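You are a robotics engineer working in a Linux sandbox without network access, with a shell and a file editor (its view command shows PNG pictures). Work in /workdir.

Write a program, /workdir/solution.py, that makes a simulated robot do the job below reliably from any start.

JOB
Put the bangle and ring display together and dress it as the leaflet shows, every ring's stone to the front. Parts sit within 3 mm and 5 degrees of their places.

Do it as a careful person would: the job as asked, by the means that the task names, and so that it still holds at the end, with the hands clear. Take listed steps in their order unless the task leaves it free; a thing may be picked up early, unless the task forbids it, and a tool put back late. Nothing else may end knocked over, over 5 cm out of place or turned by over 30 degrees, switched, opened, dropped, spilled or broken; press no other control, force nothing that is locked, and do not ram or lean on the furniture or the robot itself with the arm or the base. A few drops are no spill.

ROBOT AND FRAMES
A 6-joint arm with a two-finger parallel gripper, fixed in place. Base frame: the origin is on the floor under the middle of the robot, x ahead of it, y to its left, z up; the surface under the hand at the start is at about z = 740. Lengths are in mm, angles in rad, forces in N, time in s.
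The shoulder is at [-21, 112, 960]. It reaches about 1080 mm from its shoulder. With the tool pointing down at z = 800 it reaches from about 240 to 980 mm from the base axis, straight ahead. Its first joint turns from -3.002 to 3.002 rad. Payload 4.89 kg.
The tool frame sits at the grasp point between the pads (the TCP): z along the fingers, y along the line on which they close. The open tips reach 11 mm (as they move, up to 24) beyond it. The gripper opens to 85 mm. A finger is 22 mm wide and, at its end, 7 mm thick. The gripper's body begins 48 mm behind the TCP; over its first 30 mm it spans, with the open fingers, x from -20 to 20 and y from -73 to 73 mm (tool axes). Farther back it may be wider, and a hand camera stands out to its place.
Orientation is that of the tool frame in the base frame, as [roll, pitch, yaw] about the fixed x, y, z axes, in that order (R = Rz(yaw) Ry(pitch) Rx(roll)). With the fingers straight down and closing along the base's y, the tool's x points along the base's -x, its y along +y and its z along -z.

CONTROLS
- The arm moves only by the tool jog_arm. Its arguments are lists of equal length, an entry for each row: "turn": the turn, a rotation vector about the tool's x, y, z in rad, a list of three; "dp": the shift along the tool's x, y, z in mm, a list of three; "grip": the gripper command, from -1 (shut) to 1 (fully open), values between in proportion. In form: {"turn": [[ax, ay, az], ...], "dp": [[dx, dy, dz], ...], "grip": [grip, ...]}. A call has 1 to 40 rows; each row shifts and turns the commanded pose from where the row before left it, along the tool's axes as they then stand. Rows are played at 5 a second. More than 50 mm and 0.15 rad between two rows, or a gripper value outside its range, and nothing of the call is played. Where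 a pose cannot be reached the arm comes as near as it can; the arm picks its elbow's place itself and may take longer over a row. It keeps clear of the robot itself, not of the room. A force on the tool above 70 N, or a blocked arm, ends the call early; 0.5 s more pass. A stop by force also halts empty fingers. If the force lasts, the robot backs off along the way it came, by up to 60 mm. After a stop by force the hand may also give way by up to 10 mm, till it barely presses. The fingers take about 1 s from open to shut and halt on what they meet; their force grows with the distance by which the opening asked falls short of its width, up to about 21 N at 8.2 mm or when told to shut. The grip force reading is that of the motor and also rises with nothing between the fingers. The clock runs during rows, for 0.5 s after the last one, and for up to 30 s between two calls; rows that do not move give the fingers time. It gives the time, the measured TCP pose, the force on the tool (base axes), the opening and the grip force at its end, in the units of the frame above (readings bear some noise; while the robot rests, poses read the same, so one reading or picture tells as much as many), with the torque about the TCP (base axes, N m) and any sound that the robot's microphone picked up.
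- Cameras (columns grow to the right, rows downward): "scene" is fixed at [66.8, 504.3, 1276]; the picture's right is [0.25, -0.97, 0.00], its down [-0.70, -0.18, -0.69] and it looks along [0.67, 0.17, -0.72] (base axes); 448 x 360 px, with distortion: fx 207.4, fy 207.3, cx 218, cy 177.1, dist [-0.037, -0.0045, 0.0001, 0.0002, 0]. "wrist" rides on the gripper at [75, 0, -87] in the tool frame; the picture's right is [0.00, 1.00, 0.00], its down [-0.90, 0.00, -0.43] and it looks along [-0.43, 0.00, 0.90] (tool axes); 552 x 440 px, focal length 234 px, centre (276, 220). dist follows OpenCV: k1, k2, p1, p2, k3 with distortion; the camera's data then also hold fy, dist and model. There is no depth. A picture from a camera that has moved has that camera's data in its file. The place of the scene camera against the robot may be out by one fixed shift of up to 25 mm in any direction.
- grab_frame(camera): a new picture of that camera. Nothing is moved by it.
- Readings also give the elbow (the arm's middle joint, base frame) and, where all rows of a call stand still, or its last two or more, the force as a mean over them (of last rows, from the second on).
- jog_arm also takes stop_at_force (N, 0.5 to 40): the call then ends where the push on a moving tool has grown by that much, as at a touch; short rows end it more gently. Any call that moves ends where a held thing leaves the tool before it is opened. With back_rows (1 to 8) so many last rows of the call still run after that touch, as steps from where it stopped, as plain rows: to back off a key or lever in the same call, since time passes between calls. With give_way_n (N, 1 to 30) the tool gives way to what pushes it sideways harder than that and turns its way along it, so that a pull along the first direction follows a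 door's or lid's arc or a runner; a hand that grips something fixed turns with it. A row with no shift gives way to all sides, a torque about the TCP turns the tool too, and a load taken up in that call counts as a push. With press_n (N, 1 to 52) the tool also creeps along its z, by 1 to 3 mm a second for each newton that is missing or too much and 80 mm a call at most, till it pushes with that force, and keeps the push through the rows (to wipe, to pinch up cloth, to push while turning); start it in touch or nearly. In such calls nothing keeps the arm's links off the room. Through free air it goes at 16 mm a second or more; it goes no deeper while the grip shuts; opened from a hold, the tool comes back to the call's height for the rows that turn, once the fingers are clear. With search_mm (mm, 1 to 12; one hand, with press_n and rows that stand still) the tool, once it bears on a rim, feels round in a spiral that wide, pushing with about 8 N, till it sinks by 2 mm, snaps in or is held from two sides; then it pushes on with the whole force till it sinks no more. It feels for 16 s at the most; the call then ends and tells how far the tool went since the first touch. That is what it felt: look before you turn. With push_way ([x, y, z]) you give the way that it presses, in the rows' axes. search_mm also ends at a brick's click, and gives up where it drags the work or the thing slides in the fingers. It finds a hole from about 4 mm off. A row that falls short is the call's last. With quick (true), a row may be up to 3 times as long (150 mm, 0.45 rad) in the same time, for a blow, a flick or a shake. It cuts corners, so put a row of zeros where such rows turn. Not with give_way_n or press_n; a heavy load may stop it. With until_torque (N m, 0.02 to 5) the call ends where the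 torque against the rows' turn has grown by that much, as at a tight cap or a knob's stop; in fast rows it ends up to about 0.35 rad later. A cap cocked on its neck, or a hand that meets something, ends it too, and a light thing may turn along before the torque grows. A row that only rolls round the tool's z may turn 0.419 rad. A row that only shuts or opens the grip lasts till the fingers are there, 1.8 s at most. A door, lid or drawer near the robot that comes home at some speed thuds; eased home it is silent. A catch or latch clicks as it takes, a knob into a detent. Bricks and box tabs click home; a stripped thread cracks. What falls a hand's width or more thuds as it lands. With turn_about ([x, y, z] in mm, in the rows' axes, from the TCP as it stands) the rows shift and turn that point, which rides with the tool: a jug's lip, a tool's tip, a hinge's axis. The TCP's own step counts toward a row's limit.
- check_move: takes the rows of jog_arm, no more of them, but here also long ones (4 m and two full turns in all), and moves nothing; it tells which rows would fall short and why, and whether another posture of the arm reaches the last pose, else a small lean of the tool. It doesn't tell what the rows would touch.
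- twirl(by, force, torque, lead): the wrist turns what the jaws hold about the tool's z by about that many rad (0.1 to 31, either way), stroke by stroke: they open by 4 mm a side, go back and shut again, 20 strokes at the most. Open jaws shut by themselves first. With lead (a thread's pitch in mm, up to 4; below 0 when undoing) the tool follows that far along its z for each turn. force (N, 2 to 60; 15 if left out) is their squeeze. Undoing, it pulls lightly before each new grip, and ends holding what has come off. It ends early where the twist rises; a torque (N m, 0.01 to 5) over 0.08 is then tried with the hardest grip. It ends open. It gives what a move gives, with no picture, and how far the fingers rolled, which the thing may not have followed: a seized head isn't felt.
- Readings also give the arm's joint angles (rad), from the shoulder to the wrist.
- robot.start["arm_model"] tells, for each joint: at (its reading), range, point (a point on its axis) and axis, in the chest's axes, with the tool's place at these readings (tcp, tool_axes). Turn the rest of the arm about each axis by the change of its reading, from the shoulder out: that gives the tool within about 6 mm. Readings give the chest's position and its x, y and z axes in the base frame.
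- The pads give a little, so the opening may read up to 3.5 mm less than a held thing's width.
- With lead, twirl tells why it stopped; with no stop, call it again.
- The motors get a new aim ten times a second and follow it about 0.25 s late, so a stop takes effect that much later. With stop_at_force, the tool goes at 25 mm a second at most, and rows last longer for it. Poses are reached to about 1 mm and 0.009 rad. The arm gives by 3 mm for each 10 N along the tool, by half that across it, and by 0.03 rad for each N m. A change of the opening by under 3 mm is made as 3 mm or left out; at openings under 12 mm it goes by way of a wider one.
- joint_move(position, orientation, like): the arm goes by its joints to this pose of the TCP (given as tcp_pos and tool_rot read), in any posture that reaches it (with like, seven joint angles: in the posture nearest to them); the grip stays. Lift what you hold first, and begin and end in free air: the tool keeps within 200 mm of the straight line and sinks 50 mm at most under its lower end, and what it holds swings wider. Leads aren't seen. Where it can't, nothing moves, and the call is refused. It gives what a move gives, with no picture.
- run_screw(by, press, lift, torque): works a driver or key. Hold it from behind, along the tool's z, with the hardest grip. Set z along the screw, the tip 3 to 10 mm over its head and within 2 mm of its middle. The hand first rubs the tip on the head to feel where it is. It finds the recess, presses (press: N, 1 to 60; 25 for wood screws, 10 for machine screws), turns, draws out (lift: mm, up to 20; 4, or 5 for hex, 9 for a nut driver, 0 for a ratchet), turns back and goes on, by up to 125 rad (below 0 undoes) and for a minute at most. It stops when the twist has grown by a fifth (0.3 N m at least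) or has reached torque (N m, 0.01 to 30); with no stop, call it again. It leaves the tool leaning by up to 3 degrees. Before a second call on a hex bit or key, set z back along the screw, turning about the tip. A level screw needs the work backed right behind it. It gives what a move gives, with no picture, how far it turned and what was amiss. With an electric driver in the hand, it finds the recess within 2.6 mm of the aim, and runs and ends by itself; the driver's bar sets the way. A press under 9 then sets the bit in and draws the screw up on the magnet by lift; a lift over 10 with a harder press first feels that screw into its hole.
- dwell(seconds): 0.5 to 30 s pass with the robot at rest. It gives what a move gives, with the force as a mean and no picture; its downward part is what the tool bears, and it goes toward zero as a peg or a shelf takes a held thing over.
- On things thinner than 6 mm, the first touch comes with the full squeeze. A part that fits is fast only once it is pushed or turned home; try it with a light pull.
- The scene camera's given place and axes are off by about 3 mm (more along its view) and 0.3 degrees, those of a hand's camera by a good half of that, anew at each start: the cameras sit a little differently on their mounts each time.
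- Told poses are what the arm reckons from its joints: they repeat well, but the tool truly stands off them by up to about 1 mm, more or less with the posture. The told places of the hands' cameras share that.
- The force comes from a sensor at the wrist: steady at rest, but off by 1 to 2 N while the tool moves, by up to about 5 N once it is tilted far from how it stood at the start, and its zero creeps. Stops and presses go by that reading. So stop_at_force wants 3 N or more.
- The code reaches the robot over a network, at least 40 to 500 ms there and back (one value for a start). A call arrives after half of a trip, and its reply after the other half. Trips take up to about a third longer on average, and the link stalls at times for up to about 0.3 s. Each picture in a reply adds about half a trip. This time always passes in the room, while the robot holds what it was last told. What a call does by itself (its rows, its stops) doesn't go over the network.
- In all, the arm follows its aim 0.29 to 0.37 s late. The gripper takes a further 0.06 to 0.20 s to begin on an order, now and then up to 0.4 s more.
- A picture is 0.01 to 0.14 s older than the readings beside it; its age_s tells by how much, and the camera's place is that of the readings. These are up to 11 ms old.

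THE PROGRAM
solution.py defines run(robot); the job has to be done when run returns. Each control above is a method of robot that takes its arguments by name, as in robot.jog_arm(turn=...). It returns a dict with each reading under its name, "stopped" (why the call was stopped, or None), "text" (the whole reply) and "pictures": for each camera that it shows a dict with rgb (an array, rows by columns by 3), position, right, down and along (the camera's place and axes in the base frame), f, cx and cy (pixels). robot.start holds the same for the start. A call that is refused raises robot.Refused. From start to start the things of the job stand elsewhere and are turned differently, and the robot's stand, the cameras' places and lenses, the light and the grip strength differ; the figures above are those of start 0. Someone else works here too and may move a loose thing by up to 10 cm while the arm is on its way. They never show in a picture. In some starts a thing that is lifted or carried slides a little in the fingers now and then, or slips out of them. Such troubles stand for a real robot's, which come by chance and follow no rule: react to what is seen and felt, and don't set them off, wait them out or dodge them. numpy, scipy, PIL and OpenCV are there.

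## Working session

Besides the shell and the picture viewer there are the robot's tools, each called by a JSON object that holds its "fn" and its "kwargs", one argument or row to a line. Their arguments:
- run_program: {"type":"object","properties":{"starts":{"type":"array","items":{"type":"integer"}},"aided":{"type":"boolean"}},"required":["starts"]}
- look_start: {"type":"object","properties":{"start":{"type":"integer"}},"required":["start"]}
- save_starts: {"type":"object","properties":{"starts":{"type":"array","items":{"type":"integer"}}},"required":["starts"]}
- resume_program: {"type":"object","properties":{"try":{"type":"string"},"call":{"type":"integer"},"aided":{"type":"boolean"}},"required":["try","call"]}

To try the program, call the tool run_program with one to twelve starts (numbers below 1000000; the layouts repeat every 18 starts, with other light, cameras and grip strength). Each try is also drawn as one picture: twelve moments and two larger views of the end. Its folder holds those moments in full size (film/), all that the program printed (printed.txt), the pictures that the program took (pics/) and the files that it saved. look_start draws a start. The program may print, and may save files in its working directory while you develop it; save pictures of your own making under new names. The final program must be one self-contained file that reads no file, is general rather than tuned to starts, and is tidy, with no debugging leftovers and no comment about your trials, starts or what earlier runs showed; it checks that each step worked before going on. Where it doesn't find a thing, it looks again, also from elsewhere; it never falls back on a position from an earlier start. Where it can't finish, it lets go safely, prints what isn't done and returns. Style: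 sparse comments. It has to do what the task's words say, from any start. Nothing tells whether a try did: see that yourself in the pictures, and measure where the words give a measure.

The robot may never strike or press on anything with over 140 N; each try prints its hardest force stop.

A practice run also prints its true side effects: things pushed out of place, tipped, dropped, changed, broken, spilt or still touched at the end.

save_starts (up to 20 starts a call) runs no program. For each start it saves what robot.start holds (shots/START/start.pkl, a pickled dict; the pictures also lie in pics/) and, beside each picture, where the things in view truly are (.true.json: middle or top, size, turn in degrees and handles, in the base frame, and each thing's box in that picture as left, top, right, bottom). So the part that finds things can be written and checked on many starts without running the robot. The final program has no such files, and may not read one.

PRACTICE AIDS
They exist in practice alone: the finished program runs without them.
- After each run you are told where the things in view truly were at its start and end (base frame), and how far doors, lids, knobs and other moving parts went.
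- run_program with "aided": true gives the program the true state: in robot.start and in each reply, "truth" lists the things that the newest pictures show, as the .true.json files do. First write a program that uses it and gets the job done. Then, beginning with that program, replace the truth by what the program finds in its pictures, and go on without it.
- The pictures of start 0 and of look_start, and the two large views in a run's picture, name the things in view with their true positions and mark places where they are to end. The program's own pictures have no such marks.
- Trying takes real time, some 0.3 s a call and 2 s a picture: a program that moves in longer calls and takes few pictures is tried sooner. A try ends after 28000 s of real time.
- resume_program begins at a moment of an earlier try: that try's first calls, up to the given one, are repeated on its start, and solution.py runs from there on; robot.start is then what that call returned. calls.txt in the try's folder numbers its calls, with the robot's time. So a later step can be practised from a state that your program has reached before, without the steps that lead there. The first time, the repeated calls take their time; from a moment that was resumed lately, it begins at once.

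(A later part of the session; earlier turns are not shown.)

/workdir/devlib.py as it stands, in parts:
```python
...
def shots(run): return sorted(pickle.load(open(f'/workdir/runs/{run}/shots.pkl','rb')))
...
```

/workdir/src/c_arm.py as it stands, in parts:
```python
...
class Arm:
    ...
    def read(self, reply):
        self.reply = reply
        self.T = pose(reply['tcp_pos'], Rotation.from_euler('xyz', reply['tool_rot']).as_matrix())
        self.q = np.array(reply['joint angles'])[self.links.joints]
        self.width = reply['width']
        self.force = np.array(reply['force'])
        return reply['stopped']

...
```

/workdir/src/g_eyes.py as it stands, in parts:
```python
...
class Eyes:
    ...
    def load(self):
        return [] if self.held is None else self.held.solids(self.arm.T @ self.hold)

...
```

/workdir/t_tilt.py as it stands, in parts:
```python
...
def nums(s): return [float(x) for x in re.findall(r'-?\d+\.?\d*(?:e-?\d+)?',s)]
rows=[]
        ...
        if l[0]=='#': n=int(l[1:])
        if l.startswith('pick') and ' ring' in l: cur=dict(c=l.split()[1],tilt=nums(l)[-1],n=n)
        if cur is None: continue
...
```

```bash
cd /workdir && cat src/f_plan.py h_log.py h_full.py t_tilt.py ed.py mkresume.py brief.py lg.sh
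```

```text
# ---------------------------------------------------------------- grasps and plans

DOWN = spin(X, 180)


class Grasp:
    """A hold on a part; a positive tilt leans the hand back so that its camera is uppermost."""

    def __init__(self, contact, tilt, span, depth, side=0.0, merit=0.0, slack=12.0):
        self.at = contact @ DOWN @ spin(Y, tilt) @ shift(side, 0, depth - tip(span))
        self.span, self.opening, self.merit = span, min(span + slack, 85.0), merit
        self.shut = self.at

    def like(self, at):
        grasp = copy.copy(self)
        grasp.at = at
        return grasp


def low(height, tilt):
    """Depth and side offset that bring the pads' lowest corner this far below the contact."""
    s, c = abs(np.sin(np.radians(tilt))), np.cos(np.radians(tilt))
    edge = 11.0 if abs(tilt) < 12 else min(11.0, height / (s + c) * (1.4 if abs(tilt) < 30 else 1.0))
    return (height - edge * s) / c, np.sign(tilt) * (11 - edge)


@lru_cache(None)
def grasps(kind, variant, use):
    """The holds for fitting a part, or for merely moving it."""
    here = np.eye(4)
    if kind == 'post':
        found = [Grasp(shift(z=z), t - 90, 28, *low(12, t), -((t - 45) / 8) ** 2 - abs(z) / 30)
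                 for t in (45, 36, 52, 25) for z in (0, 20, -20)]
        if use == 'move':
            found += [Grasp(spin(Y, 90), t, 28, *low(12, t), 1) for t in (0, 20)]
            # Rolled for more reach; the post turns square to the pads as they shut.
            for roll in (9, -9, 16, -16, 23, -23):
                grasp = Grasp(spin(Y, 90), 0, 28, 11 - abs(roll) / 3, 0, -abs(roll) / 4, 13)
                found.append(grasp.like(spin(Z, roll) @ grasp.at))
        return found
    if kind == 'bar':
        found = [Grasp(here, t, BLOCK, *low(16, t), -abs(t) / 10) for t in (0, 15, -15, 28)]
        if use == 'move':
            found += [Grasp(shift(x) @ spin(X, roll), t, 2 * BAR_RADIUS, depth, 0, -1 - abs(roll) / 20 - t / 20, 9)
                      for x in (-42, 42) for t in (0, 15, 28)
                      for roll, depth in ((18, 7 - t / 8), (-18, 7 - t / 8), (28, 4 - t / 8), (-28, 4 - t / 8))]
        return found
    if kind == 'bangle':
        if use == 'fit':
            return [Grasp(here, 90 + t, 2 * BANGLE_RADIUS, 12, 0, -abs(t) / 8) for t in (0, 15, -15)]
        tilts = (45, 50, 40) if use == 'hang' else (0, 20, 45)
        return [Grasp(here, t, 2 * BANGLE_RADIUS, *low(6, t), -abs(t - tilts[0]) / 10) for t in tilts]
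    if kind == 'cone':
        tilts = (28, 36, 44, 51, 58, -45) + ((20,) if variant != 'tall' else ())
        return [Grasp(shift(z=9), t, 2 * CONE_RADIUS, *low(7.2, t), -abs(t - 28) / 10) for t in tilts]
    if kind == 'ring':
        holds = list(itertools.product((-90, 90), (0, 10, -10, 22, -22), (0, 18, -18)))
        if use == 'move':
            # With the hand leaning away from the stone, the pads clear it however they are skewed.
            holds += [(yaw, t, skew) for yaw, side in ((-90, 1), (90, -1)) for t in (35 * side, 48 * side)
                      for skew in (0, 20, -20, 40, -40)]
            holds += [(yaw, t, 0) for yaw, side in ((-90, -1), (90, 1)) for t in (35 * side, 48 * side)]
        return [Grasp(spin(Z, yaw + skew), t, 2 * RING_RADIUS, *low(3.3, t), -abs(t) / 6 - abs(skew) / 6 - (yaw > 0), 9)
                for yaw, t, skew in holds]
    return []


class Planner:
    """Chooses holds and postures that keep clear of everything."""

    def __init__(self, arm, room):
        self.arm, self.room, self.links = arm, room, arm.links

    def comfort(self, *poses):
        """Merit of poses taken in one go: within easy reach, over known ground and near the present posture."""
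        postures = [self.links.inverse(T) for T in poses]
        if not all(self.room.allows(q, 0.02) and q[2] > 0.12 for q in postures) or np.ptp(np.array(postures)[:, 5]) > 1.5:
            return None
        strays = [self.room.stray(np.array([T[:3, 3] - 240 * T[:3, 2], apply(T, (80, 0, -97))])) for T in poses]
        return -max(10 * max(0.6 - q[2], 0) + 8 * max(abs(q[5]) - 2.7, 0) + 8 * max(abs(np.cos(q[4])) - 0.75, 0)
                    + 20 * max(0.2 - self.links.mast_room(q), 0) + stray / 12 + 0.25 * abs(q[5] - self.arm.q[5])
                    for q, stray in zip(postures, strays))

    def stance(self, part, grasp, poses, ways=(), base=(), best=-30.0):
        """The best of these part poses for the hand to hold it in, as (merit, pose), or None.

        The hand must be free to leave backwards, and to come by each of the shifts in ways.
        """
        things = self.room.solids((part, *base))
        under = [s for p in base for s in p.solids()]
        rated = []
        for P in poses:
            T = P @ grasp.at
            if T[2, 2] < -0.25:
                ease = self.comfort(T, T @ shift(z=-60), *(pose(w) @ T for w in ways))
                if ease is not None:
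                    rated.append((ease, P, T))
        found = None
        for ease, P, T in sorted(rated, key=lambda r: -r[0]):
            if ease + 12 <= best:
                break
            gap = 12.0
            for W, width in ((T, grasp.opening), (T, grasp.span), (T @ shift(z=-30), grasp.opening),
                             (T @ shift(z=-60), grasp.opening), *((pose(w) @ T, grasp.span) for w in ways)):
                clear, table = self.room.gap(W, width, things)
                if table < 0.6 or under and self.room.gap(W, width, under)[0] < 0.6:
                    clear = -99.0
                gap = min(gap, clear)
                if gap < 0.5 or ease + self.worth(gap) <= best:
                    break
            else:
                best = ease + self.worth(gap)
                found = best, P
        return found

    @staticmethod
    def worth(gap):
        return 12 - (12 - gap) ** 2 / 12

    def transfer(self, part, use, goals, ways, base, start=None, off=25 * Z):
        """The best grasp to take a part off and to one of the goals, as (merit, grasp, pose now, pose then)."""
        turns = symmetries(part.kind)
        now = [(part.T if start is None else start) @ S for S in turns]
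        rests_on = [p for p in self.room.parts if p is not part and p.T is not None and p.kind in ('board', 'bar', 'cone')
                    and (p.mounted or p.kind == 'board') and distance(p.solids(), apply(now[0], part.skin)).min() < 4]
        best = None
        for grasp in sorted(grasps(part.kind, part.variant, use), key=lambda g: -g.merit):
            floor = -30.0 if best is None else best[0] - grasp.merit - 12
            pick = self.stance(part, grasp, now, [off], rests_on, floor)
            if pick is None:
                continue
            floor = -30.0 if best is None else best[0] - grasp.merit - pick[0]
            place = self.stance(part, grasp.like(grasp.shut), [G @ S for G in goals for S in turns], ways, base, floor)
            if place is not None:
                best = pick[0] + place[0] + grasp.merit, grasp, pick[1], place[1]
        return best

    def slide(self, part, goal, rise):
        """Like transfer, for a bangle that is lifted by rise and shifted along the bar without being turned."""
        way, turns = (goal - part.T)[:3, 3], symmetries(part.kind)
        ways = [rise * Z, way / 2 + rise * Z, way + rise * Z, way]
        plans = [(found[0] + grasp.merit, grasp, found[1]) for grasp in grasps(part.kind, part.variant, 'fit')
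                 for found in [self.stance(part, grasp, [part.T @ S for S in turns], ways)] if found]
        if not plans:
            return None
        merit, grasp, now = max(plans, key=lambda plan: plan[0])
        return merit, grasp, now, most_like(now, goal, part.kind)

    def viewpoint(self, points, span, load, ignore, shunned, yaws=range(0, 360, 20), tilts=(25, 10, 40, 52)):
        """A tool pose whose camera has the points in plain view from span away, unlike the shunned poses."""
        target = (points.min(0) + points.max(0)) / 2
        sight = apply(self.arm.mount, (0, -0.15 * span, span))
        solids, screens = self.room.solids(), self.room.solids(ignore)
        rated = []
        for yaw, (rank, tilt) in itertools.product(yaws, enumerate(tilts)):
            T = pose(target) @ spin(Z, yaw) @ DOWN @ spin(Y, tilt) @ pose(-sight)
            ease = self.comfort(T)
            if ease is not None:
                like = sum(np.exp(-(np.linalg.norm(rotvec(inv(S) @ T)) / 1.2) ** 2) for S in shunned)
                rated.append((ease - 0.9 * rank - 12 * like, T))
        best, found = -60.0, None
        points = points[::max(len(points) // 16, 1)]
        for ease, T in sorted(rated, key=lambda r: -r[0]):
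            if ease <= best:
                break
            gap = min(self.room.gap(T, self.arm.width, solids, load))
            if gap > 10 and (load is None or apply(T, load)[:, 2].min() > TABLE + 40):
                eye = apply(T, self.arm.mount[:3, 3])
                rays = points[:, None] + (eye - points)[:, None] * np.linspace(0.04, 0.9, 40)[:, None]
                hidden = (distance(screens, rays.reshape(-1, 3), 1.0).reshape(len(points), -1).min(1) < 0).mean()
                merit = ease - 15 * hidden - max(25 - gap, 0) / 4
                if merit > best:
                    best, found = merit, T
        return found


import time as _time
np.set_printoptions(suppress=True, linewidth=220, precision=2)
_T0 = _time.process_time()
_LOG = []
def log(*a):
    _LOG.append(' '.join(str(x) for x in a).replace('array', '').replace('np.float64', ''))
def flush_log():
    open('log.txt', 'w').write('\n'.join(_LOG) + f'\ncpu {_time.process_time() - _T0:.0f}\n')

import pickle as _pickle
NAMES={'jade':'green','gilt':'gilt','carnelian':'red','lapis':'blue'}
class Spy:
    """Records the state of the job at each picture."""
    def __init__(self, robot):
        self._r = robot; self.start = robot.start; self.Refused = robot.Refused; self.truth = robot.start.get('truth'); self.n = 0
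        self.job = None; self.shots = {}; self.all_truth = {}
    def __getattr__(self, name):
        def call(**k):
            r = getattr(self._r, name)(**k)
            self.n += 1
            if name == 'grab_frame':
                J = self.job
                self.truth = r.get('truth'); _LOG.append(f'#{self.n}')
                for t in self.truth or []: self.all_truth[t['name']] = t
                self.shots[self.n] = dict(tool=J.arm.T, width=J.arm.width, fix=J.fix, grey=J.grey, truth=self.truth, hold=J.hold, time=J.arm.reply['time_s'],
                    held=None if J.held is None else J.room.parts.index(J.held), parts=[(p.T, p.mounted) for p in J.room.parts],
                    grasp=None if J.grasp is None else dict(J.grasp.__dict__), grip=J.arm.grip, aim=J.arm.aim, done=[J.kit.index(p) for p in J.done], ground=J.room.ground, front=J.front, walls=J.room.walls)
            elif name == 'check_move': pass
            elif r['stopped'] and 'as much as was asked' not in r['stopped'] and 'it sank' not in r['stopped'] or 'short' in r['text'] or 'reach' in r['text']:
                log('   REPLY', self.n, r['text'][:260].replace('\n', ' | '))
            elif r.get('sound') or 'heard' in r['text'] or 'sound' in r['text']:
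                log('   SOUND', r.get('sound'), r['text'][-200:])
            return r
        return call
    def save(self):
        _pickle.dump(self.shots, open('shots.pkl', 'wb'))

def true_of(truth, part):
    name = {'post': 'square post', 'bar': 'bangle bar', 'board': 'display board'}.get(part.kind)
    if part.kind == 'bangle': name = {v: k for k, v in NAMES.items()}[part.variant] + ' bangle'
    if part.kind == 'cone': name = part.variant + ' ring cone'
    if part.kind == 'ring': name = part.variant + ' enamel ring'
    c = [t for t in truth or [] if t['name'] == name]
    if part.T is not None: c.sort(key=lambda t: np.linalg.norm(np.array(t['centre']) - part.T[:3, 3]))
    return c[0] if c else None

def mid(part):
    return np.array({'cone': (0, 0, CONE_HEIGHTS.get(part.variant, 0) / 2), 'ring': (0, -3.9, 0)}.get(part.kind, (0, 0, 0)), float)

def final(J):
    truth = (J.robot._r.grab_frame(camera='scene').get('truth') or []) + (J.robot.truth or [])
    b = true_of(truth, J.board)
    if not b: return
    B = flat(*b['centre'][:2], b['yaw']); out = []
    for p in J.kit:
        t = true_of(truth, p)
        if t:
            e = apply(inv(B), t['centre']) - apply(home(p), mid(p)); yaw = (t['yaw'] - b['yaw'] + 180) % 360 - 180
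            if p.kind != 'ring': yaw = (yaw + 45) % 90 - 45
            out.append('%s(%.1f %.1f %.1f%s t%d)' % (str(p)[:2] + p.kind[0], *e, '' if p.kind == 'cone' else ' y%d' % yaw, t['tilt']))
    log('FINAL board', (inv(B) @ J.board.T)[:2, 3], ' '.join(out))

class Logged(Job):
    def feel_hold(self, view, fresh=False):
        Job.feel_hold(self, view, fresh)
        p = self.held; p.T = self.arm.T @ self.hold; t = true_of(self.robot.truth, p); p.T = None
        if t: log(' HELD', p, apply(inv(self.arm.T), t['centre']) - apply(self.hold, mid(p)), apply(inv(self.arm.T), t['centre']) - apply(inv(self.grasp.shut), mid(p)), t['tilt'])

    def miss(self, part, views, needed):
        m = Job.miss(self, part, views, needed)
        t = true_of(self.robot.truth, part)
        if t: log(' TRUE', part, apply(inv(self.board.T), t['centre']) - apply(home(part), mid(part)), round((t['yaw'] - heading(self.board.T[:3, 0]) + 180) % 360 - 180, 1), t.get('tilt'))
        return m

def harness(robot, cls, body):
    import traceback
    robot = Spy(robot)
    J = robot.job = cls(robot)
    try:
        body(J)
    except Exception:
        print(traceback.format_exc()[-600:])
    try: final(J)
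    except Exception: print(traceback.format_exc()[-300:])
    flush_log(); robot.save()

def _body(J):
    try:
        J.build()
        print('done', J.arm.reply['time_s'])
    except (Trouble, J.robot.Refused) as why:
        print(f'Stopping: {why}.')
        J.give_up()

def run(robot):
    harness(robot, Logged, _body)
from devlib import *
import sys
np.set_printoptions(precision=1,suppress=True,linewidth=200)
def nums(s): return [float(x) for x in re.findall(r'-?\d+\.?\d*(?:e-?\d+)?',s)]
rows=[]
for d in sorted(sum((glob.glob(f'runs/{p}*') for p in sys.argv[1:]),[])):
    run=d[5:]; S=pickle.load(open(d+'/shots.pkl','rb')); n=0; st=None; cur=None
    for l in open(d+'/log.txt'):
        if l[0]=='#': n=int(l[1:])
        if l.startswith('pick') and ' ring' in l: cur=dict(c=l.split()[1],tilt=nums(l)[-1])
        if cur is None: continue
        if l.startswith(' HELD'): cur['held']=nums(l); cur['n']=n
        if l.startswith('  seated'): v=nums(l[l.index('['):]); cur['off'],cur['F']=np.array(v[:3]),np.array(v[3:6])
        if l.startswith(' MISS') and 'F' in cur: cur['miss']=nums(l)[-1]
        if l.startswith(' TRUE') and 'F' in cur:
            r=S[cur['n']]; B=r['parts'][1][0][:3,:3]
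            rows.append((nums(l)[-1],run[2:],cur['c'],'hand %d'%cur['tilt'],'heldtilt %s'%(cur.get('held',[9])[-1]),'off',B.T@cur['off'],'F',B.T@cur['F'],'miss',cur.get('miss'),'yaw',nums(l)[-2])); cur=None
rows.sort(key=lambda r:-r[0])
for r in rows[:16]+rows[-8:]: print(*r)
print(np.bincount([int(min(r[0],180-r[0])) for r in rows]))
for c in RING_ROW: print(c,np.mean([min(r[0],180-r[0]) for r in rows if r[2]==c] or [0]).round(1),end=' ')
def path(f): return '/workdir/'+f if '.' in f else '/workdir/src/'+f+'.py'
def sub(f,a,b):
    f=path(f); s=open(f).read(); assert s.count(a)==1,(f,a,s.count(a)); open(f,'w').write(s.replace(a,b))
def swap(f,a,b,new):
    """replaces the text from a up to (not including) b"""
    f=path(f); s=open(f).read(); i=s.index(a); j=s.index(b,i+1) if b else len(s); open(f,'w').write(s[:i]+new+s[j:])
"""mkresume.py RUN N 'body': solution.py that resumes at picture call N."""
import sys,pickle,base64,glob,numpy as np
from util import start
run,n,body=sys.argv[1],int(sys.argv[2]),sys.argv[3]
S=pickle.load(open(f'runs/{run}/shots.pkl','rb')); r=dict(S[n]); r.pop('truth'); r['n']=n
s=int(run.split('start')[1]); r['model']=start(s%18)['arm_model']
def plain(o):
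    if isinstance(o,np.ndarray): return o.tolist()
    if isinstance(o,dict): return {k:plain(v) for k,v in o.items()}
    if isinstance(o,(list,tuple)): return [plain(v) for v in o]
    return o.item() if isinstance(o,np.generic) else o
src=''.join(open(f).read() for f in sorted(glob.glob('src/*.py'))+['h_log.py'])
src+=f'''
_R={plain(r)!r}
def run(robot):
    A=lambda v:None if v is None else np.array(v)
    robot.start.setdefault('arm_model',_R['model'])
    def body(J):
        J.robot.n=_R['n']
        for p,(T,m) in zip(J.room.parts,_R['parts']): p.T,p.mounted=A(T),m
        J.fix,J.grey,J.hold=A(_R['fix']),A(_R['grey']),A(_R['hold'])
        J.room.mark_ground()
        J.front=A(_R.get('front',shift(-900).dot(spin(Z,180)))); J.room.walls=[A(w) for w in _R.get('walls',[])]
        if _R.get('ground'): J.room.ground=np.float32(_R['ground'])
        if _R.get('grasp'):
            J.grasp=Grasp(np.eye(4),0,10,0); J.grasp.__dict__.update({{k:A(v) if isinstance(v,list) else v for k,v in _R['grasp'].items()}})
        if _R['held'] is not None: J.held=J.room.parts[_R['held']]; J.held.T=None; J.arm.grip=-1.0
        J.arm.grip=_R.get('grip',J.arm.grip)
        J.done=[J.kit[i] for i in _R.get('done',[])]
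        J.chart=Chart([],J.board.T[:3,3],620,5); J.bare=np.full(J.chart.xy.shape[:2],99,np.float32)
        {body}
    harness(robot,Logged,body)
'''
open('solution.py','w').write(src)
"""brief.py RUN..: the odd lines of a log."""
import sys,re,glob,numpy as np
def nums(s): return [float(x) for x in re.findall(r'-?\d+\.?\d*(?:e-?\d+)?',s)]
for pat in sys.argv[1:]:
  for d in sorted(glob.glob(f'/workdir/runs/{pat}*')):
    try: L=open(d+'/log.txt').read().split('\n')
    except OSError: print(d,'no log'); continue
    print('==',d.split('/')[-1],open(d+'/printed.txt').read().strip().split('\n')[-1][:100]); n='';picks=[];c={'stand':0,'search':0}
    for l in L:
        l=re.sub(r'\s+',' ',l.replace('[ ','[').replace('[ ','[')).strip(); w=l.split(' ')[0]
        if w.startswith('#'): n=w; continue
        show=w in('TROUBLE','SOUND','FIND','BARRED','FINAL','take') or w=='REPLY' and 'left the' not in l and 'width: 0.0' not in l
        if w=='pick': picks.append(' '.join(l.split(' ')[1:3]))
        if w in c: c[w]+=1
        if w=='hold': show=not re.search(r' w [\d.]+ 0 ',l)
        if w=='HELD': v=nums(l); show=np.linalg.norm(v[:3])>2.6 or np.linalg.norm(v[3:6])>3.5
        if w=='MISS': v=nums(l); show=2.1<v[-2]<10 or v[-1]>2.5
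        if w=='released': v=nums(l); show=v[0]>0.35
        if w=='align': v=nums(l); show=v[0]<0.45
        if w=='stand': show='[[' in l and False
        if show: print(' ',n,l[:700 if w=='FINAL' else 170])
    print('  picks',len(picks),c)
#!/bin/bash
grep -v candidates runs/$1/log.txt | tr '\n' '|' | sed 's/|#/ #/g' | tr '|' '\n' | sed -E 's/\[ +/[/g; s/ +\]/]/g; s/  +/ /g' | cut -c1-${2:-150}
```

```bash
cd /workdir && cp -r src src_old6 && python - <<'E'
s=open('t_tilt.py').read()
s=s.replace("cur=dict(c=l.split()[1],tilt=nums(l)[-1])","cur=dict(c=l.split()[1],tilt=nums(l)[-1],n=n)")
open('t_tilt.py','w').write(s)
E
python t_tilt.py 020 021 022 019 018 2>&1 | tail -30; ls runs | tail -30
```

```text
Traceback (most recent call last):
  File "/workdir/t_tilt.py", line 7, in <module>
    run=d[5:]; S=pickle.load(open(d+'/shots.pkl','rb')); n=0; st=None; cur=None
                             ~~~~^^^^^^^^^^^^^^^^^^^^^
FileNotFoundError: [Errno 2] No such file or directory: 'runs/018_start0/shots.pkl'
012_start5
013_start0
013_start13
014_start0
015_start0
016_start0
016_start4
016_start7
017_start4
018_start0
018_start7
019_start1
019_start4
019_start5
020_start1
020_start11
020_start14
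020_start6
020_start8
020_start9
021_start11
021_start15
021_start16
021_start17
021_start9
022_start0
022_start11
022_start2
022_start3
022_start9
```

```bash
cd /workdir && python t_tilt.py 020 021 022 019 2>&1 | tail -30
```

```text
90.0 9_start4 pink hand 10 heldtilt 9 off [-0.4 -0.2  1.5] F [-0.5 -0.7  2.1] miss 0.4 yaw 90.5
90.0 9_start5 pink hand 10 heldtilt 9 off [ 0.5 -0.  -0. ] F [ 0.6 -0.1  0.3] miss 0.4 yaw -90.8
90.0 0_start1 pink hand 10 heldtilt 9 off [ 0.1 -0.2  1.4] F [-0.6 -0.4  0.5] miss 1.2 yaw 88.8
90.0 0_start14 pink hand 10 heldtilt 9 off [-0.7  0.4  0.3] F [-0.6 -0.8  1. ] miss 0.4 yaw -90.1
90.0 0_start6 pink hand 10 heldtilt 9 off [ 0.1 -0.7  2.2] F [-3.3 -0.7  2.7] miss 0.2 yaw 90.4
90.0 0_start8 pink hand 10 heldtilt 9 off [-0.5 -0.5  0.2] F [0.1 0.4 1.4] miss 0.4 yaw -90.0
90.0 1_start16 pink hand 10 heldtilt 9 off [-0.7 -0.1  0.2] F [-0.6 -0.   0.5] miss 0.5 yaw 89.5
90.0 1_start17 pink hand 10 heldtilt 9 off [-0.1  0.8  1.2] F [-0.6 -0.1  1.6] miss 0.6 yaw 90.6
90.0 2_start0 pink hand 10 heldtilt 9 off [ 0.3 -0.7  0.9] F [-0.3 -2.1 -0.1] miss 0.7 yaw 89.9
90.0 2_start11 pink hand 22 heldtilt 9 off [ 0.7  0.1 -0.2] F [ 0.2 -1.2  1.8] miss 0.1 yaw 90.1
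90.0 2_start2 pink hand 10 heldtilt 9 off [0.1 0.3 0.4] F [-1.5 -1.5  2.4] miss 0.6 yaw 89.4
90.0 2_start3 pink hand 10 heldtilt 0.0 off [-0.1  0.2  0.9] F [-0.3  0.1  1.8] miss 0.3 yaw -90.0
90.0 2_start9 pink hand 10 heldtilt 9 off [ 0.  -0.6 -0.1] F [-0.   0.1  0.9] miss 0.4 yaw -89.8
7.0 0_start11 orange hand 22 heldtilt 2.0 off [0.7 0.1 6. ] F [ 1.3 -1.   1.6] miss 62.1 yaw -1.8
7.0 0_start11 orange hand 22 heldtilt 7.0 off [ 0.4 -0.1  3. ] F [ 0.9 -0.6  2.4] miss 7.6 yaw -0.8
5.0 0_start11 orange hand 22 heldtilt 4.0 off [0.6 0.1 3.8] F [ 0.5 -0.8  2. ] miss 54.1 yaw 2.2
0.0 2_start0 orange hand 10 heldtilt 0.0 off [-0.1 -1.4  0.2] F [ 0.2 -2.2  0.1] miss 2.1 yaw -0.1
0.0 2_start11 orange hand 22 heldtilt 0.0 off [1.1 0.4 0.1] F [ 0.9 -0.6  2. ] miss 4.5 yaw -1.9
0.0 2_start2 orange hand 10 heldtilt 0.0 off [0.2 1.1 0.6] F [-0.5 -0.5  1.2] miss 1.3 yaw 0.5
0.0 2_start2 purple hand 0 heldtilt 0.0 off [0.  0.4 1. ] F [-0.9 -1.1  2.2] miss 2.2 yaw -0.6
0.0 2_start3 orange hand 10 heldtilt 0.0 off [ 0.3 -0.3  0.5] F [0.4 1.  1.3] miss 2.6 yaw -0.7
0.0 2_start9 orange hand 10 heldtilt 0.0 off [-0.4  0.3  0.7] F [-0.6 -0.2  1.2] miss 3.0 yaw 2.2
0.0 2_start9 blue hand 10 heldtilt 0.0 off [-0.2 -0.3  0.9] F [-0.8  0.2  1.5] miss 1.9 yaw 0.2
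0.0 2_start9 green hand 10 heldtilt 0.0 off [-0.1 -0.4  0.8] F [-0.5  0.2  1.1] miss 1.5 yaw 0.3
[26 14 19 10  3  2  0  2  0  0  0  0  0  0  0  0  0  0  0  0  0  0  0  0  0  0  0  0  0  0  0  0  0  0  0  0  0  0  0  0  0  0  0  0  0  0  0  0  0  0  0  0  0  0  0  0  0  0  0  0  0  0  0  0  0  0
  0  0  0  0  0  0  0  0  0  0  0  0  0  0  0  0  0  0  0  0  0  0  0  0 13]
orange 1.9 blue 1.1 purple 1.6 green 1.0 pink 78.3 
```

```bash
cd /workdir && python - <<'E'
s=open('t_tilt.py').read()
s=s.replace("rows.sort(key","rows=[r for r in rows if r[2]!='pink']\nrows.sort(key").replace("rows[:16]+rows[-8:]","rows[:22]")
open('t_tilt.py','w').write(s)
E
python t_tilt.py 020 021 022 019 2>&1 | tail -30; ./lg.sh 022_start3 170 | grep -n -A14 'pick purple' | head -60
```

```text
7.0 0_start11 orange hand 22 heldtilt 2.0 off [0.7 0.1 6. ] F [ 1.3 -1.   1.6] miss 62.1 yaw -1.8
7.0 0_start11 orange hand 22 heldtilt 7.0 off [ 0.4 -0.1  3. ] F [ 0.9 -0.6  2.4] miss 7.6 yaw -0.8
5.0 0_start11 orange hand 22 heldtilt 4.0 off [0.6 0.1 3.8] F [ 0.5 -0.8  2. ] miss 54.1 yaw 2.2
5.0 2_start3 purple hand 0 heldtilt 2.0 off [0.1 0.2 1.1] F [ 0.2 -0.4  1.2] miss 2.3 yaw -0.9
4.0 0_start11 orange hand 22 heldtilt 4.0 off [ 0.8 -0.1  2.7] F [ 0.3 -0.9  1.5] miss 6.6 yaw 0.2
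4.0 0_start11 orange hand 22 heldtilt 2.0 off [1.2 0.6 5.6] F [ 1.4 -0.8  2.5] miss 58.4 yaw 0.2
4.0 0_start11 orange hand 22 heldtilt 4.0 off [0.8 0.3 4.5] F [ 0.4 -0.5  2.7] miss 9.1 yaw 0.2
3.0 0_start14 orange hand 10 heldtilt 3.0 off [-0.7 -0.9  2.3] F [-0.1 -1.1  0.3] miss 1.8 yaw -1.1
3.0 0_start6 green hand 22 heldtilt 2.0 off [0.3 0.  0.3] F [-1.6  0.5  2.9] miss 1.0 yaw 1.4
3.0 0_start8 blue hand 10 heldtilt 0.0 off [ 0.  -0.9  0.8] F [-0.4 -0.   1.5] miss 2.0 yaw 0.0
3.0 1_start17 orange hand 10 heldtilt 3.0 off [-0.6  0.4 -2.1] F [-0.8  1.   1.8] miss 1.3 yaw -0.4
3.0 1_start17 blue hand 10 heldtilt 3.0 off [-0.1  0.3  0.5] F [-0.2  0.8  2.3] miss 1.2 yaw -1.4
3.0 1_start17 purple hand 22 heldtilt 0.0 off [-0.3  0.7  0.7] F [-1.1  1.   1.1] miss 2.0 yaw 2.6
3.0 2_start0 purple hand 0 heldtilt 0.0 off [0.2 0.  1.2] F [-0.7 -2.4  0.6] miss 1.3 yaw 0.9
3.0 2_start0 green hand 10 heldtilt 0.0 off [ 0.1 -0.6  1.1] F [-0.7 -2.7  0.4] miss 0.6 yaw -0.1
3.0 2_start3 green hand 10 heldtilt 2.0 off [-0.1  0.4 -0.6] F [-0.1  0.3  1.9] miss 0.6 yaw 0.1
3.0 2_start9 purple hand 0 heldtilt 0.0 off [-0.2 -0.3  1.8] F [-0.1 -0.1  1. ] miss 0.9 yaw 0.3
2.0 0_start1 orange hand 10 heldtilt 2.0 off [-0.6 -0.1 -0.1] F [-0.9 -0.6  0.6] miss 0.7 yaw -0.2
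2.0 0_start11 orange hand 22 heldtilt 0.0 off [ 1.2 -0.1  1.1] F [ 2.9 -0.7  1.5] miss 5.9 yaw -0.8
2.0 0_start11 orange hand 22 heldtilt 2.0 off [0.8 0.2 3.4] F [ 1.1 -0.5  2.1] miss 3.8 yaw 1.2
2.0 0_start11 orange hand 22 heldtilt 2.0 off [1.  0.7 3.5] F [ 1.  -0.4  2. ] miss 5.3 yaw 0.2
2.0 0_start11 orange hand 22 heldtilt 2.0 off [1.  0.3 4.8] F [ 0.6 -0.2  2.2] miss 4.2 yaw 0.2
[26 14 17 10  3  2  0  2]
orange 1.9 blue 1.1 purple 1.6 green 1.0 pink 0.0 297:pick purple ring 21.8 tilt 0 0 #416
298- sight purple ring 0.79 [-1.8 -0.18 0.] [0. 0. -1.05] #418
299- sight purple ring 0.75 [0.2 0.09 0.] [0. 0. -1.2]
300- at [0.26 -0.19 0.27] [0. 0.2 1.1]
301- shut 23.1 25.7 [0.3 -0.1 0.8] #423
302- hold purple ring w 23.1 0 [0.72 0.71] [-0.1 -1.35 -0.06] [0. 0. -0.07]
303- HELD purple ring [-0.55 0.7 0.13] [-0.87 0.02 0.04] 0 #426
304- hold purple ring w 23.1 0 [0.78 0.7] [-0.49 -0.04 -0.31] [0. 0. -0.74]
305- HELD purple ring [-0.54 0.75 0.03] [-0.86 0.07 -0.07] 2
306- align 0.79 [0.32 -0.48 -1.65] [0.15]
307- seated stopped in row 18: the force on the tool changed by as much as was asked; the commanded pose now lies on the row's line, as far along as the tool got [0.25 0.08 1
308- released 0.05 0.72 #433
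309- align 0.86 [0.24 0.9 -1.5] [0.11]
310- sight purple ring 0.8 [-0.35 -0.01 -1.12] [1.14 -1.7 -0.63]
311- MISS purple ring [-0.01 -0.09 -0.79] 0.6 2.3
```

```bash
cd /workdir && cat devlib.py | head -60; python - <<'E'
import pickle
S=pickle.load(open('runs/022_start3/shots.pkl','rb'))
for n in sorted(S):
    if n>=423:
        for t in S[n]['truth']:
            if 'purple' in t['name']: print(n,t if n in(426,433) else (t['centre'],t['yaw'],t['tilt']))
E
./lg.sh 022_start3 170 | grep -A1 'MISS purple'
```

```text
from util import *
import glob,re,os,time
for f in sorted(glob.glob('/workdir/src/*.py')): exec(compile(open(f).read(),f,'exec'))
NAMES={'jade':'green','gilt':'gilt','carnelian':'red','lapis':'blue'}
def true_part(t):
    n=t['name'];c=t['centre'];y=t['yaw']
    if n=='display board': return Part('board',None,flat(c[0],c[1],y))
    if n=='square post': return Part('post',None,flat(c[0],c[1],y,14)@spin(X,90))
    if n=='bangle bar': return Part('bar',None,flat(c[0],c[1],y,23))
    if n.endswith(' bangle'): return Part('bangle',NAMES[n.split()[0]],flat(c[0],c[1],y,7.5))
    if n.endswith('cone'): return Part('cone',n.split()[0],flat(c[0],c[1],y))
    if n.endswith('enamel ring'): return Part('ring',n.split()[0],flat(c[0],c[1],y,4.5)@shift(y=3.9))
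def true_parts(s): return [p for p in map(true_part,truth(s%18)) if p]
def pics(run,cam='wrist'): return [load(f) for f in sorted(glob.glob(f'/workdir/runs/{run}/pics/*{cam}.png'))]
MOUNT=pose((75,0,-87),Rotation.from_matrix(np.array([[0,1,0],[-0.9026,0,-0.4305],[-0.4305,0,0.9026]]).T).as_matrix())
def views_of(ps,width=85,grey=None,mount=None):
    grey=table_grey(ps[:5]) if grey is None else grey
    out=[]
    for p in ps:
        C=pose(p['position'],Rotation.from_matrix(np.array([p['right'],p['down'],p['along']]).T).as_matrix())
        out.append(View(p,grey,C@inv(MOUNT if mount is None else mount),width))
    return out
def mount_of(s):
    d=start(s);p=d['pictures']['wrist']
    return inv(pose(d['tcp_pos'],Rotation.from_euler('xyz',d['tool_rot']).as_matrix()))@pose(p['position'],Rotation.from_matrix(np.array([p['right'],p['down'],p['along']]).T).as_matrix())
def draw(view,items,k=3,others=(),masked=True):
    im=cv2.resize(view.rgb[:,:,::-1].astype(np.uint8),None,fx=k,fy=k,interpolation=cv2.INTER_CUBIC)
    for solids,T in items:
        C=inv(view.camera)@T
        for s,P,N in outline(view,solids,C,others):
            uv=view.pixels(apply(C,P)); o,w=edges(view,s.colour,uv,N,2)
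            for q,oo,ww in zip(uv,o,w):
                cv2.circle(im,tuple(np.round((q+.5)*k-.5).astype(int).tolist()),1,(0,255,0) if ww>.4 and abs(oo)<1.2 else (0,0,255),-1 if k>2 else 0)
    return im
def log(*a): print(*a)
def montage(run,idx=None,cols=5,f=.6,out='v/m.png'):
    fs=sorted(glob.glob(f'/workdir/runs/{run}/pics/*wrist.png'))
    fs=fs if idx is None else [fs[i] for i in idx]
    t=[]
    for x in fs:
        im=cv2.resize(cv2.imread(x),None,fx=f,fy=f,interpolation=cv2.INTER_AREA if f<1 else cv2.INTER_CUBIC); cv2.putText(im,os.path.basename(x)[:-10],(3,14),0,.5,(0,255,255),1); t.append(im)
    while len(t)%cols: t.append(t[0]*0)
    cv2.imwrite('/workdir/'+out,np.vstack([np.hstack(t[i:i+cols]) for i in range(0,len(t),cols)]))
def replay(run):
    s=int(run.split('start')[1]); ps=pics(run); grey=table_grey(ps[1:5]); V=views_of(ps,85,grey,mount_of(s%18) if s<18 else None)
    parts=true_parts(s); b=parts[0]
    mv=lambda x:b.T@nudge(np.array([x[0],x[1],0,0,0,x[2]]))
    x=solve(lambda x:[(v,b.shape,inv(v.told@nudge(x[3:]))@mv(x)) for v in V[1:9]],(10,10,10,2.5,2.5,2.5,.25,.25,.25),(5,3,2,2),[q for p in parts[1:] for q in p.solids()])
    for v in V: v.camera=v.told@nudge(x[3:])
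    b.T=mv(x)
    return V,parts
def crop(v,P,r,k,items=None,others=()):
    uv=v.project(P[None])[0]; im=draw(v,items or [],k,others); im=cv2.copyMakeBorder(im,r*k,r*k,r*k,r*k,0)
    x,y=(uv*k).astype(int)+r*k
    return im[y-r*k:y+r*k,x-r*k:x+r*k]
def sheet(tiles,cols,size=None,out='v/m.png'):
    if size: tiles=[cv2.resize(t,(size,size),interpolation=cv2.INTER_AREA) for t in tiles]
    tiles=list(tiles)
    while len(tiles)%cols: tiles.append(tiles[0]*0)
    cv2.imwrite('/workdir/'+out,np.vstack([np.hstack(tiles[i:i+cols]) for i in range(0,len(tiles),cols)]))
423 ([607.0, 508.0, 769.0], 137.0, 0)
426 {'name': 'purple enamel ring', 'centre': [386.0, 404.0, 867.0], 'size': [23.0, 31.0, 9.0], 'yaw': -45.0, 'tilt': 2, 'foot_top_z': [862.0, 873.0]}
431 ([385.0, 403.0, 817.0], -45.0, 5)
433 {'name': 'purple enamel ring', 'centre': [385.0, 403.0, 817.0], 'size': [23.0, 31.0, 9.0], 'yaw': -45.0, 'tilt': 5, 'foot_top_z': [811.0, 823.0]}
445 ([385.0, 403.0, 817.0], -45.0, 5)
450 ([385.0, 403.0, 817.0], -45.0, 5)
452 ([385.0, 403.0, 817.0], -45.0, 5)
455 ([385.0, 403.0, 817.0], -45.0, 5)
464 ([385.0, 403.0, 817.0], -45.0, 5)
469 ([385.0, 403.0, 817.0], -45.0, 5)
471 ([385.0, 403.0, 817.0], -45.0, 5)
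473 ([385.0, 403.0, 817.0], -45.0, 5)
475 ([385.0, 403.0, 817.0], -45.0, 5)
477 ([385.0, 403.0, 817.0], -45.0, 5)
479 ([385.0, 403.0, 817.0], -45.0, 5)
481 ([385.0, 403.0, 817.0], -45.0, 5)
483 ([385.0, 403.0, 817.0], -45.0, 5)
485 ([385.0, 403.0, 817.0], -45.0, 5)
487 ([385.0, 403.0, 817.0], -45.0, 5)
489 ([385.0, 403.0, 817.0], -45.0, 5)
 MISS purple ring [-0.01 -0.09 -0.79] 0.6 2.3
 TRUE purple ring [-0.64 -0.78 0.2] -0.9 5
--
 MISS purple ring [-0.12 -0.2 -0.84] 0.6 2.1
 TRUE purple ring [-0.73 -0.61 0.2] -1.0 5 #487
```

```bash
cd /workdir && cat src/d_vision.py
```

```text
# ---------------------------------------------------------------- pictures

# Hue and its half range in the plane of (log R/G, log B/G), and the strengths where a colour begins and is sure.
COLOURS = {'wood': (-33, 22, 0.08, 0.17), 'beech': (-75, 32, 0.12, 0.22), 'gilt': (-72, 20, 0.2, 0.42),
           'red': (-8, 16, 0.35, 0.65), 'green': (-152, 35, 0.06, 0.3), 'blue': (120, 30, 0.08, 0.35),
           'orange': (-41, 20, 0.15, 0.55), 'purple': (66, 27, 0.07, 0.3), 'pink': (14, 27, 0.07, 0.22),
           'cream': (-62, 30, 0.04, 0.085)}


def ramp(v, low, high):
    return np.clip((v - low) / (high - low), 0, 1)


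def sample(image, uv):
    rows = uv.reshape(-1, 1, 2).astype(np.float32)
    parts = [cv2.remap(image, rows[i:i + 30000], None, cv2.INTER_LINEAR, borderMode=cv2.BORDER_CONSTANT)
             for i in range(0, len(rows), 30000)]
    return np.concatenate(parts).reshape(uv.shape[:-1] + image.shape[2:])


def camera_pose(picture):
    axes = Rotation.from_matrix(np.array([picture[k] for k in ('right', 'down', 'along')]).T)
    return pose(picture['position'], axes.as_matrix())


def table_grey(pictures):
    """The commonest near-neutral colour, which is the table's."""
    rgb = np.vstack([cv2.blur(p['rgb'], (5, 5))[::4, ::4].reshape(-1, 3) for p in pictures]) + 4.0
    rgb = rgb[(rgb[:, 1] > 0.6 * np.percentile(rgb[:, 1], 60)) & (rgb.max(1) < 250)]
    tint = np.log(rgb[:, [0, 2]] / rgb[:, [1]])
    centre = np.zeros(2)
    for radius in (0.2, 0.12, 0.08, 0.05, 0.04):
        near = np.linalg.norm(tint - centre, axis=1) < radius
        if near.any():
            centre, grey = np.median(tint[near], axis=0), np.median(rgb[near, 1])
    return grey * np.exp([centre[0], 0, centre[1]])


class View:
    """One picture with its camera; the hand is masked out of the wrist camera's."""

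    def __init__(self, picture, grey, tool=None, width=None):
        self.f, self.centre = picture['f'], np.array([picture['cx'], picture['cy']])
        self.K = np.array([[self.f, 0, self.centre[0]], [0, self.f, self.centre[1]], [0, 0, 1]])
        self.picture, rgb = picture, picture['rgb']
        if picture.get('dist') is not None:
            lens = self.K.copy()
            lens[1, 1] = picture.get('fy', self.f)
            rgb = cv2.undistort(rgb, lens, np.array(picture['dist'], float), None, self.K)
        self.rgb = rgb.astype(np.float32)
        self.told = self.camera = camera_pose(picture)
        self.tool, self.width = tool, width
        level = np.log((cv2.GaussianBlur(self.rgb, (0, 0), 0.6) + 4) / grey.astype(np.float32))
        a, b = level[..., 0] - level[..., 1], level[..., 2] - level[..., 1]
        self.light, self.strength, self.hue = level.mean(2), np.hypot(a, b), np.degrees(np.arctan2(b, a))
        self.maps = {}
        self.open = np.zeros(rgb.shape[:2], np.float32)
        self.open[2:-2, 2:-2] = 1
        if tool is not None:
            self.open *= 1 - self.cover(placed(hand(int(round(width)))[:-2], tool), 3)

    def pixels(self, Q):
        return Q[..., :2] / np.maximum(Q[..., 2:], 1.0) * self.f + self.centre

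    def project(self, P):
        Q = apply(inv(self.camera), P)
        return np.where(Q[..., 2:] > 20, self.pixels(Q), -99.0)

    def on_level(self, uv, z):
        uv = np.asarray(uv, float)
        rays = np.concatenate([(uv - self.centre) / self.f, np.ones(uv.shape[:-1] + (1,))], -1) @ self.camera[:3, :3].T
        return self.camera[:3, 3] + rays * (z - self.camera[2, 3]) / np.minimum(rays[..., 2:], -1e-3)

    def nearness(self):
        """A weight for each pixel that falls off with the distance of the table it shows."""
        rows, columns = self.open.shape
        table = self.on_level(np.stack(np.meshgrid(np.linspace(0, columns, 24), np.linspace(0, rows, 24)), -1), TABLE)
        far = np.linalg.norm(table - self.camera[:3, 3], axis=2)
        return cv2.resize(((300 / np.maximum(far, 200)) ** 2 * (far < 1800)).astype(np.float32), (columns, rows))

    def cover(self, solids, grow=0):
        mask = np.zeros(self.rgb.shape[:2], np.uint8)
        for s, T in solids:
            Q = apply(inv(self.camera) @ T, s.corners)
            if Q[:, 2].min() < 10:
                Q = apply(inv(self.camera) @ T, s.skin(s.reach / 8))
                Q = Q[Q[:, 2] > 10]
            if len(Q) > 2:
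                cv2.fillConvexPoly(mask, cv2.convexHull(np.round(self.pixels(Q)).astype(np.int32)), 1)
        return cv2.dilate(mask, np.ones((2 * grow + 1,) * 2, np.uint8))

    def masking(self, solids):
        view = copy.copy(self)
        view.open = self.open * (1 - self.cover(solids, 3))
        return view

    def colour(self, name):
        """How surely each pixel shows the named material."""
        if name not in self.maps:
            light, strength = self.light, self.strength
            if name == 'black':
                sure = ramp(-light, 0.35, 0.7)
            elif name == 'paper':
                sure = ramp(light, 0.15, 0.33) * ramp(-strength, -0.3, -0.18)
            elif name.startswith('silver'):
                sure = ramp(light, 0.1, 0.35) * ramp(-strength, -0.2, -0.1)
            elif name == 'bare':
                sure = ramp(-np.abs(light + 0.15), -0.6, -0.45) * ramp(-strength, -0.16, -0.1)
            elif name == 'print':
                busy = cv2.GaussianBlur(np.abs(light - cv2.GaussianBlur(light, (0, 0), 1.5)).clip(0, 0.1), (0, 0), 5)
                sure = ramp(busy, 0.012, 0.03) * ramp(cv2.GaussianBlur(self.colour('paper'), (0, 0), 4), 0.1, 0.4)
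            else:
                plain = name.split()[0]
                hue, spread, low, high = COLOURS[plain]
                off = np.abs((self.hue - hue + 180) % 360 - 180)
                sure = ramp(-off, -spread, -0.6 * spread) * ramp(strength, low, high)
                if name != plain:
                    pale = ramp(-off, -1.3 * spread, -0.8 * spread) * ramp(strength, 0.06, 0.2)
                    beside = cv2.dilate(ramp(sure, 0.3, 0.7), np.ones((5, 5)))
                    sure = np.maximum(sure, beside * np.maximum(pale * ramp(light, -0.3, 0.0), ramp(light, 0.35, 0.6)))
                elif name == 'wood':
                    sure *= ramp(-light, -0.4, -0.2) * ramp(-strength, -0.9, -0.65)
                elif name == 'beech':
                    sure *= ramp(light, -0.45, -0.15)
                elif name == 'cream':
                    shaded = ramp(-off, -19, -13) * ramp(strength, 0.08, 0.12) * ramp(light, -1.4, -1.0)
                    glaring = np.maximum(ramp(light, 0.35, 0.5), ramp(self.rgb.min(2), 225, 245))
                    sure = np.max([sure * ramp(light, -0.55, -0.3), shaded, glaring], axis=0) * ramp(-strength, -0.28, -0.22)
            self.maps[name] = sure.astype(np.float32)
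        return self.maps[name]


# ---------------------------------------------------------------- fitting shapes to pictures

def rim(view, points, C, spacing=2.5):
    """Points in the picture along the outline of a convex cloud, with their outward normals."""
    Q = apply(C, points)
    ahead, behind = Q[Q[:, 2] > 15][:, None], Q[Q[:, 2] <= 15][None]
    cuts = ahead + (behind - ahead) * (ahead[..., 2:] - 15) / (ahead[..., 2:] - behind[..., 2:])
    Q = np.vstack([ahead[:, 0], cuts.reshape(-1, 3)])
    if len(Q) < 3:
        return np.zeros((0, 3)), np.zeros((0, 2))
    uv = view.pixels(Q)
    a = cv2.convexHull(uv.astype(np.float32), returnPoints=False)[:, 0]
    b = np.roll(a, -1)
    edge = uv[b] - uv[a]
    length = np.linalg.norm(edge, axis=1) + 1e-9
    ends = np.cumsum(length)
    at = np.linspace(0, ends[-1], max(int(ends[-1] / spacing), 12), endpoint=False) + 1e-6
    i = np.searchsorted(ends, at).clip(0, len(ends) - 1)
    t = (1 - (ends[i] - at) / length[i])[:, None]
    inside = np.flatnonzero(np.all(np.abs(uv[a[i]] + t * edge[i] - view.centre) < view.centre - 4, axis=1))
    inside = inside[::len(inside) // 260 + 1]
    i, t = i[inside], t[inside]
    first, second = Q[a[i]], Q[b[i]]
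    t = t * first[:, 2:] / (t * first[:, 2:] + (1 - t) * second[:, 2:])
    normal = edge[i][:, ::-1] * (1, -1) / length[i, None]
    normal *= np.sign(np.sum(normal * (uv[a[i]] - uv.mean(0)), axis=1))[:, None]
    return apply(inv(C), first + t * (second - first)), normal


def mouth(view, tube, C):
    """The edges round a bore: a ring's bore is lined with metal, a bangle's shows what lies behind it."""
    hoops = sorted((apply(tube.at, circle(tube.bore, z)) for z in (-tube.h, tube.h)),
                   key=lambda hoop: np.linalg.norm(apply(C, hoop.mean(0))))
    for own, other in (hoops,) if tube.bore == RING_BORE else (hoops, hoops[::-1]):
        P, N = rim(view, own, C)
        fence = view.pixels(apply(C, other)).astype(np.float32)
        keep = np.array([tube.bore == RING_BORE or cv2.pointPolygonTest(fence, tuple(uv), False) >= 0
                         for uv in view.pixels(apply(C, P))], bool)
        yield P[keep], -N[keep]


def outline(view, solids, C, others=()):
    """Visible outline points of a shape whose pose in the camera's frame is C, solid by solid."""
    found = []
    for s in solids:
        if s.colour is None:
            continue
        P, N = rim(view, apply(s.at, s.corners), C)
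        if len(P) == 0:
            continue
        if getattr(s, 'bore', 0):
            for H, M in mouth(view, s, C):
                P, N = np.vstack([P, H]), np.vstack([N, M])
        uv = view.pixels(apply(C, P))
        keep = sample(view.open, uv) > 0.99
        P, N = P[keep], N[keep]
        if len(P):
            W = apply(view.camera @ C, P)
            towards = view.camera[:3, 3] - W
            towards /= np.linalg.norm(towards, axis=1)[:, None]
            steps = np.cumsum(np.linspace(1.0, 12.0, 36))
            rays = (W[:, None] + towards[:, None] * steps[:, None]).reshape(-1, 3)
            near = placed([o for o in solids if o is not s], view.camera @ C) + list(others)
            clear = distance(near, rays, 1.0).reshape(len(P), -1).min(1) > -0.25
            if s.colour in ('wood', 'cream'):
                alike = view.cover([(o, T) for o, T in near if o.colour == s.colour])
                clear &= sample(alike, uv[keep] + 2.5 * N) == 0
            if clear.any():
                found.append((s, P[clear], N[clear]))
    return found


def edges(view, colour, uv, normal, radius):
    """How far along each normal the material ends, and how clearly."""
    t = np.arange(-radius - 3, radius + 3.01, 0.5)
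    at = uv[:, None] + normal[:, None] * t[:, None]
    along = normal[:, None, ::-1] * (0.7, -0.7)
    one, other = sample(view.rgb, at + along), sample(view.rgb, at - along)
    rgb = (one + other) / 2
    sure = sample(view.colour(colour), at)
    n = len(t) - 12
    inner = sum(sure[:, k:k + n] for k in (1, 2, 3, 4)) / 4
    outer = sum(sure[:, k:k + n] for k in (8, 9, 10, 11)) / 4
    step = np.linalg.norm(rgb[:, 2:] - rgb[:, :-2], axis=2)
    middle = step[:, 5:5 + n]
    peak = (middle >= step[:, 4:4 + n]) & (middle >= step[:, 6:6 + n])
    clarity = np.maximum(inner - outer, 0) + 0.1 * inner
    if colour.endswith('shiny'):
        # Glints hide the colour, so any crisp edge that runs the right way counts.
        clarity = np.maximum(clarity, 0.6 * ramp(middle - np.linalg.norm(one - other, axis=2)[:, 6:-6], 2, 10))
    merit = peak * clarity * np.sqrt(middle) * np.exp(-0.5 * (t[6:-6] / (radius + 0.5)) ** 2)
    row, best = np.arange(len(uv)), merit.argmax(1)
    left, top, right = (step[row, best + k] for k in (4, 5, 6))
    fine = np.clip(0.25 * (right - left) / np.maximum(2 * top - left - right, 1e-6), -0.25, 0.25)
    return t[6 + best] + fine, np.minimum(1.6 * clarity[row, best], 1) * ramp(top, 2, 10) * (merit[row, best] > 0)


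def solve(sightings, spread, radii, others=()):
    """Finds the parameters x that lay the outlines of sightings(x) on their edges.

    sightings(x) lists (view, solids, pose in the camera's frame); spread is the prior on x.
    """
    spread = np.array(spread, float)
    free = np.flatnonzero(spread)
    x = np.zeros(len(spread))
    for radius in radii:
        marks = []
        for i, (view, solids, C) in enumerate(sightings(x)):
            for s, P, N in outline(view, solids, C, others):
                uv = view.pixels(apply(C, P))
                offset, weight = edges(view, s.colour, uv, N, radius)
                marks.append((i, P, N, np.sum(uv * N, axis=1) + offset, weight))
        if not marks:
            break
        weight = np.concatenate([m[4] for m in marks])

        def misses(x):
            seen = sightings(x)
            return np.concatenate([np.sum(seen[i][0].pixels(apply(seen[i][2], P)) * N, axis=1) - goal
                                   for i, P, N, goal, _ in marks])

        r = misses(x)
        J = np.stack([(misses(x + 0.01 * np.eye(len(x))[k]) - r) / 0.01 for k in free], 1)
        dx = np.zeros(len(free))
        for scale in (radius, radius / 2, radius / 4, radius / 4):
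            w = weight / (1 + ((r + J @ dx) / max(scale, 0.6)) ** 2) ** 2
            prior = 1 / spread[free] ** 2
            dx = -np.linalg.solve(J.T @ (J * w[:, None]) + np.diag(prior), J.T @ (w * r) + prior * x[free])
        x[free] += dx
    return x


def nudge(x):
    """The pose for three shifts in mm and three turns in degrees."""
    return pose(x[:3], cv2.Rodrigues(np.radians(x[3:6]))[0])


ON_TABLE = (30, 30, 0, 0, 0, 25)


def refine(solids, T, views, spread=ON_TABLE, frame=None, radii=(6, 4, 3, 2, 2), others=()):
    """The pose near T that fits the views best.

    It moves along and about the axes of frame, as freely as spread says: six sizes, or rows of likely nudges.
    """
    frame = pose(T[:3, 3]) if frame is None else frame
    rest = inv(frame) @ T
    eyes = [inv(v.camera) @ frame for v in views]
    ways = np.array(spread if np.ndim(spread) == 2 else np.diag(spread), float)
    sizes = np.linalg.norm(ways, axis=1)
    ways /= np.maximum(sizes, 1e-9)[:, None]

    def sightings(x):
        there = nudge(x @ ways) @ rest
        return [(v, solids, eye @ there) for v, eye in zip(views, eyes)]

    return frame @ nudge(solve(sightings, sizes, radii, others) @ ways) @ rest


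def ballots(solids, T, views, others, slack):
    """For each visible solid: its material, how well each outline point lies on an edge, and what ways it pins down."""
    for view in views:
        C = inv(view.camera) @ T
        for s, P, N in outline(view, solids, C, others):
            uv = view.pixels(apply(C, P))
            offset, weight = edges(view, s.colour, uv, N, 2)
            normals = np.c_[N, np.sum(N * (view.centre - uv), axis=1) / view.f] @ C[:3, :3]
            yield s.colour, weight * ramp(-np.abs(offset), -slack - 0.6, -slack + 0.4), normals


def support(solids, T, views, others=(), slack=1.2):
    """The share of the visible outline that lies on a fitting edge, and the number of points judged."""
    votes = {}
    for colour, vote, _ in ballots(solids, T, views, others, slack):
        votes.setdefault(colour, []).append(vote)
    if not votes:
        return 0.0, 0
    votes = [np.concatenate(v) for v in votes.values()]
    mean = np.average([np.log(v.mean() + 0.04) for v in votes], weights=[len(v) ** 0.5 for v in votes])
    return float(np.exp(mean) - 0.04), sum(map(len, votes))


def anchored(solids, T, views, others=(), slack=1.5):
    """The share of fitting outline along the shape's x or along its y, whichever is less."""
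    fitting, judged = np.zeros(2), np.full(2, 4.0)
    for _, vote, normals in ballots(solids, T, views, others, slack):
        fitting += vote @ normals[:, :2] ** 2
        judged += (normals[:, :2] ** 2).sum(0)
    return (fitting / judged).min()
```

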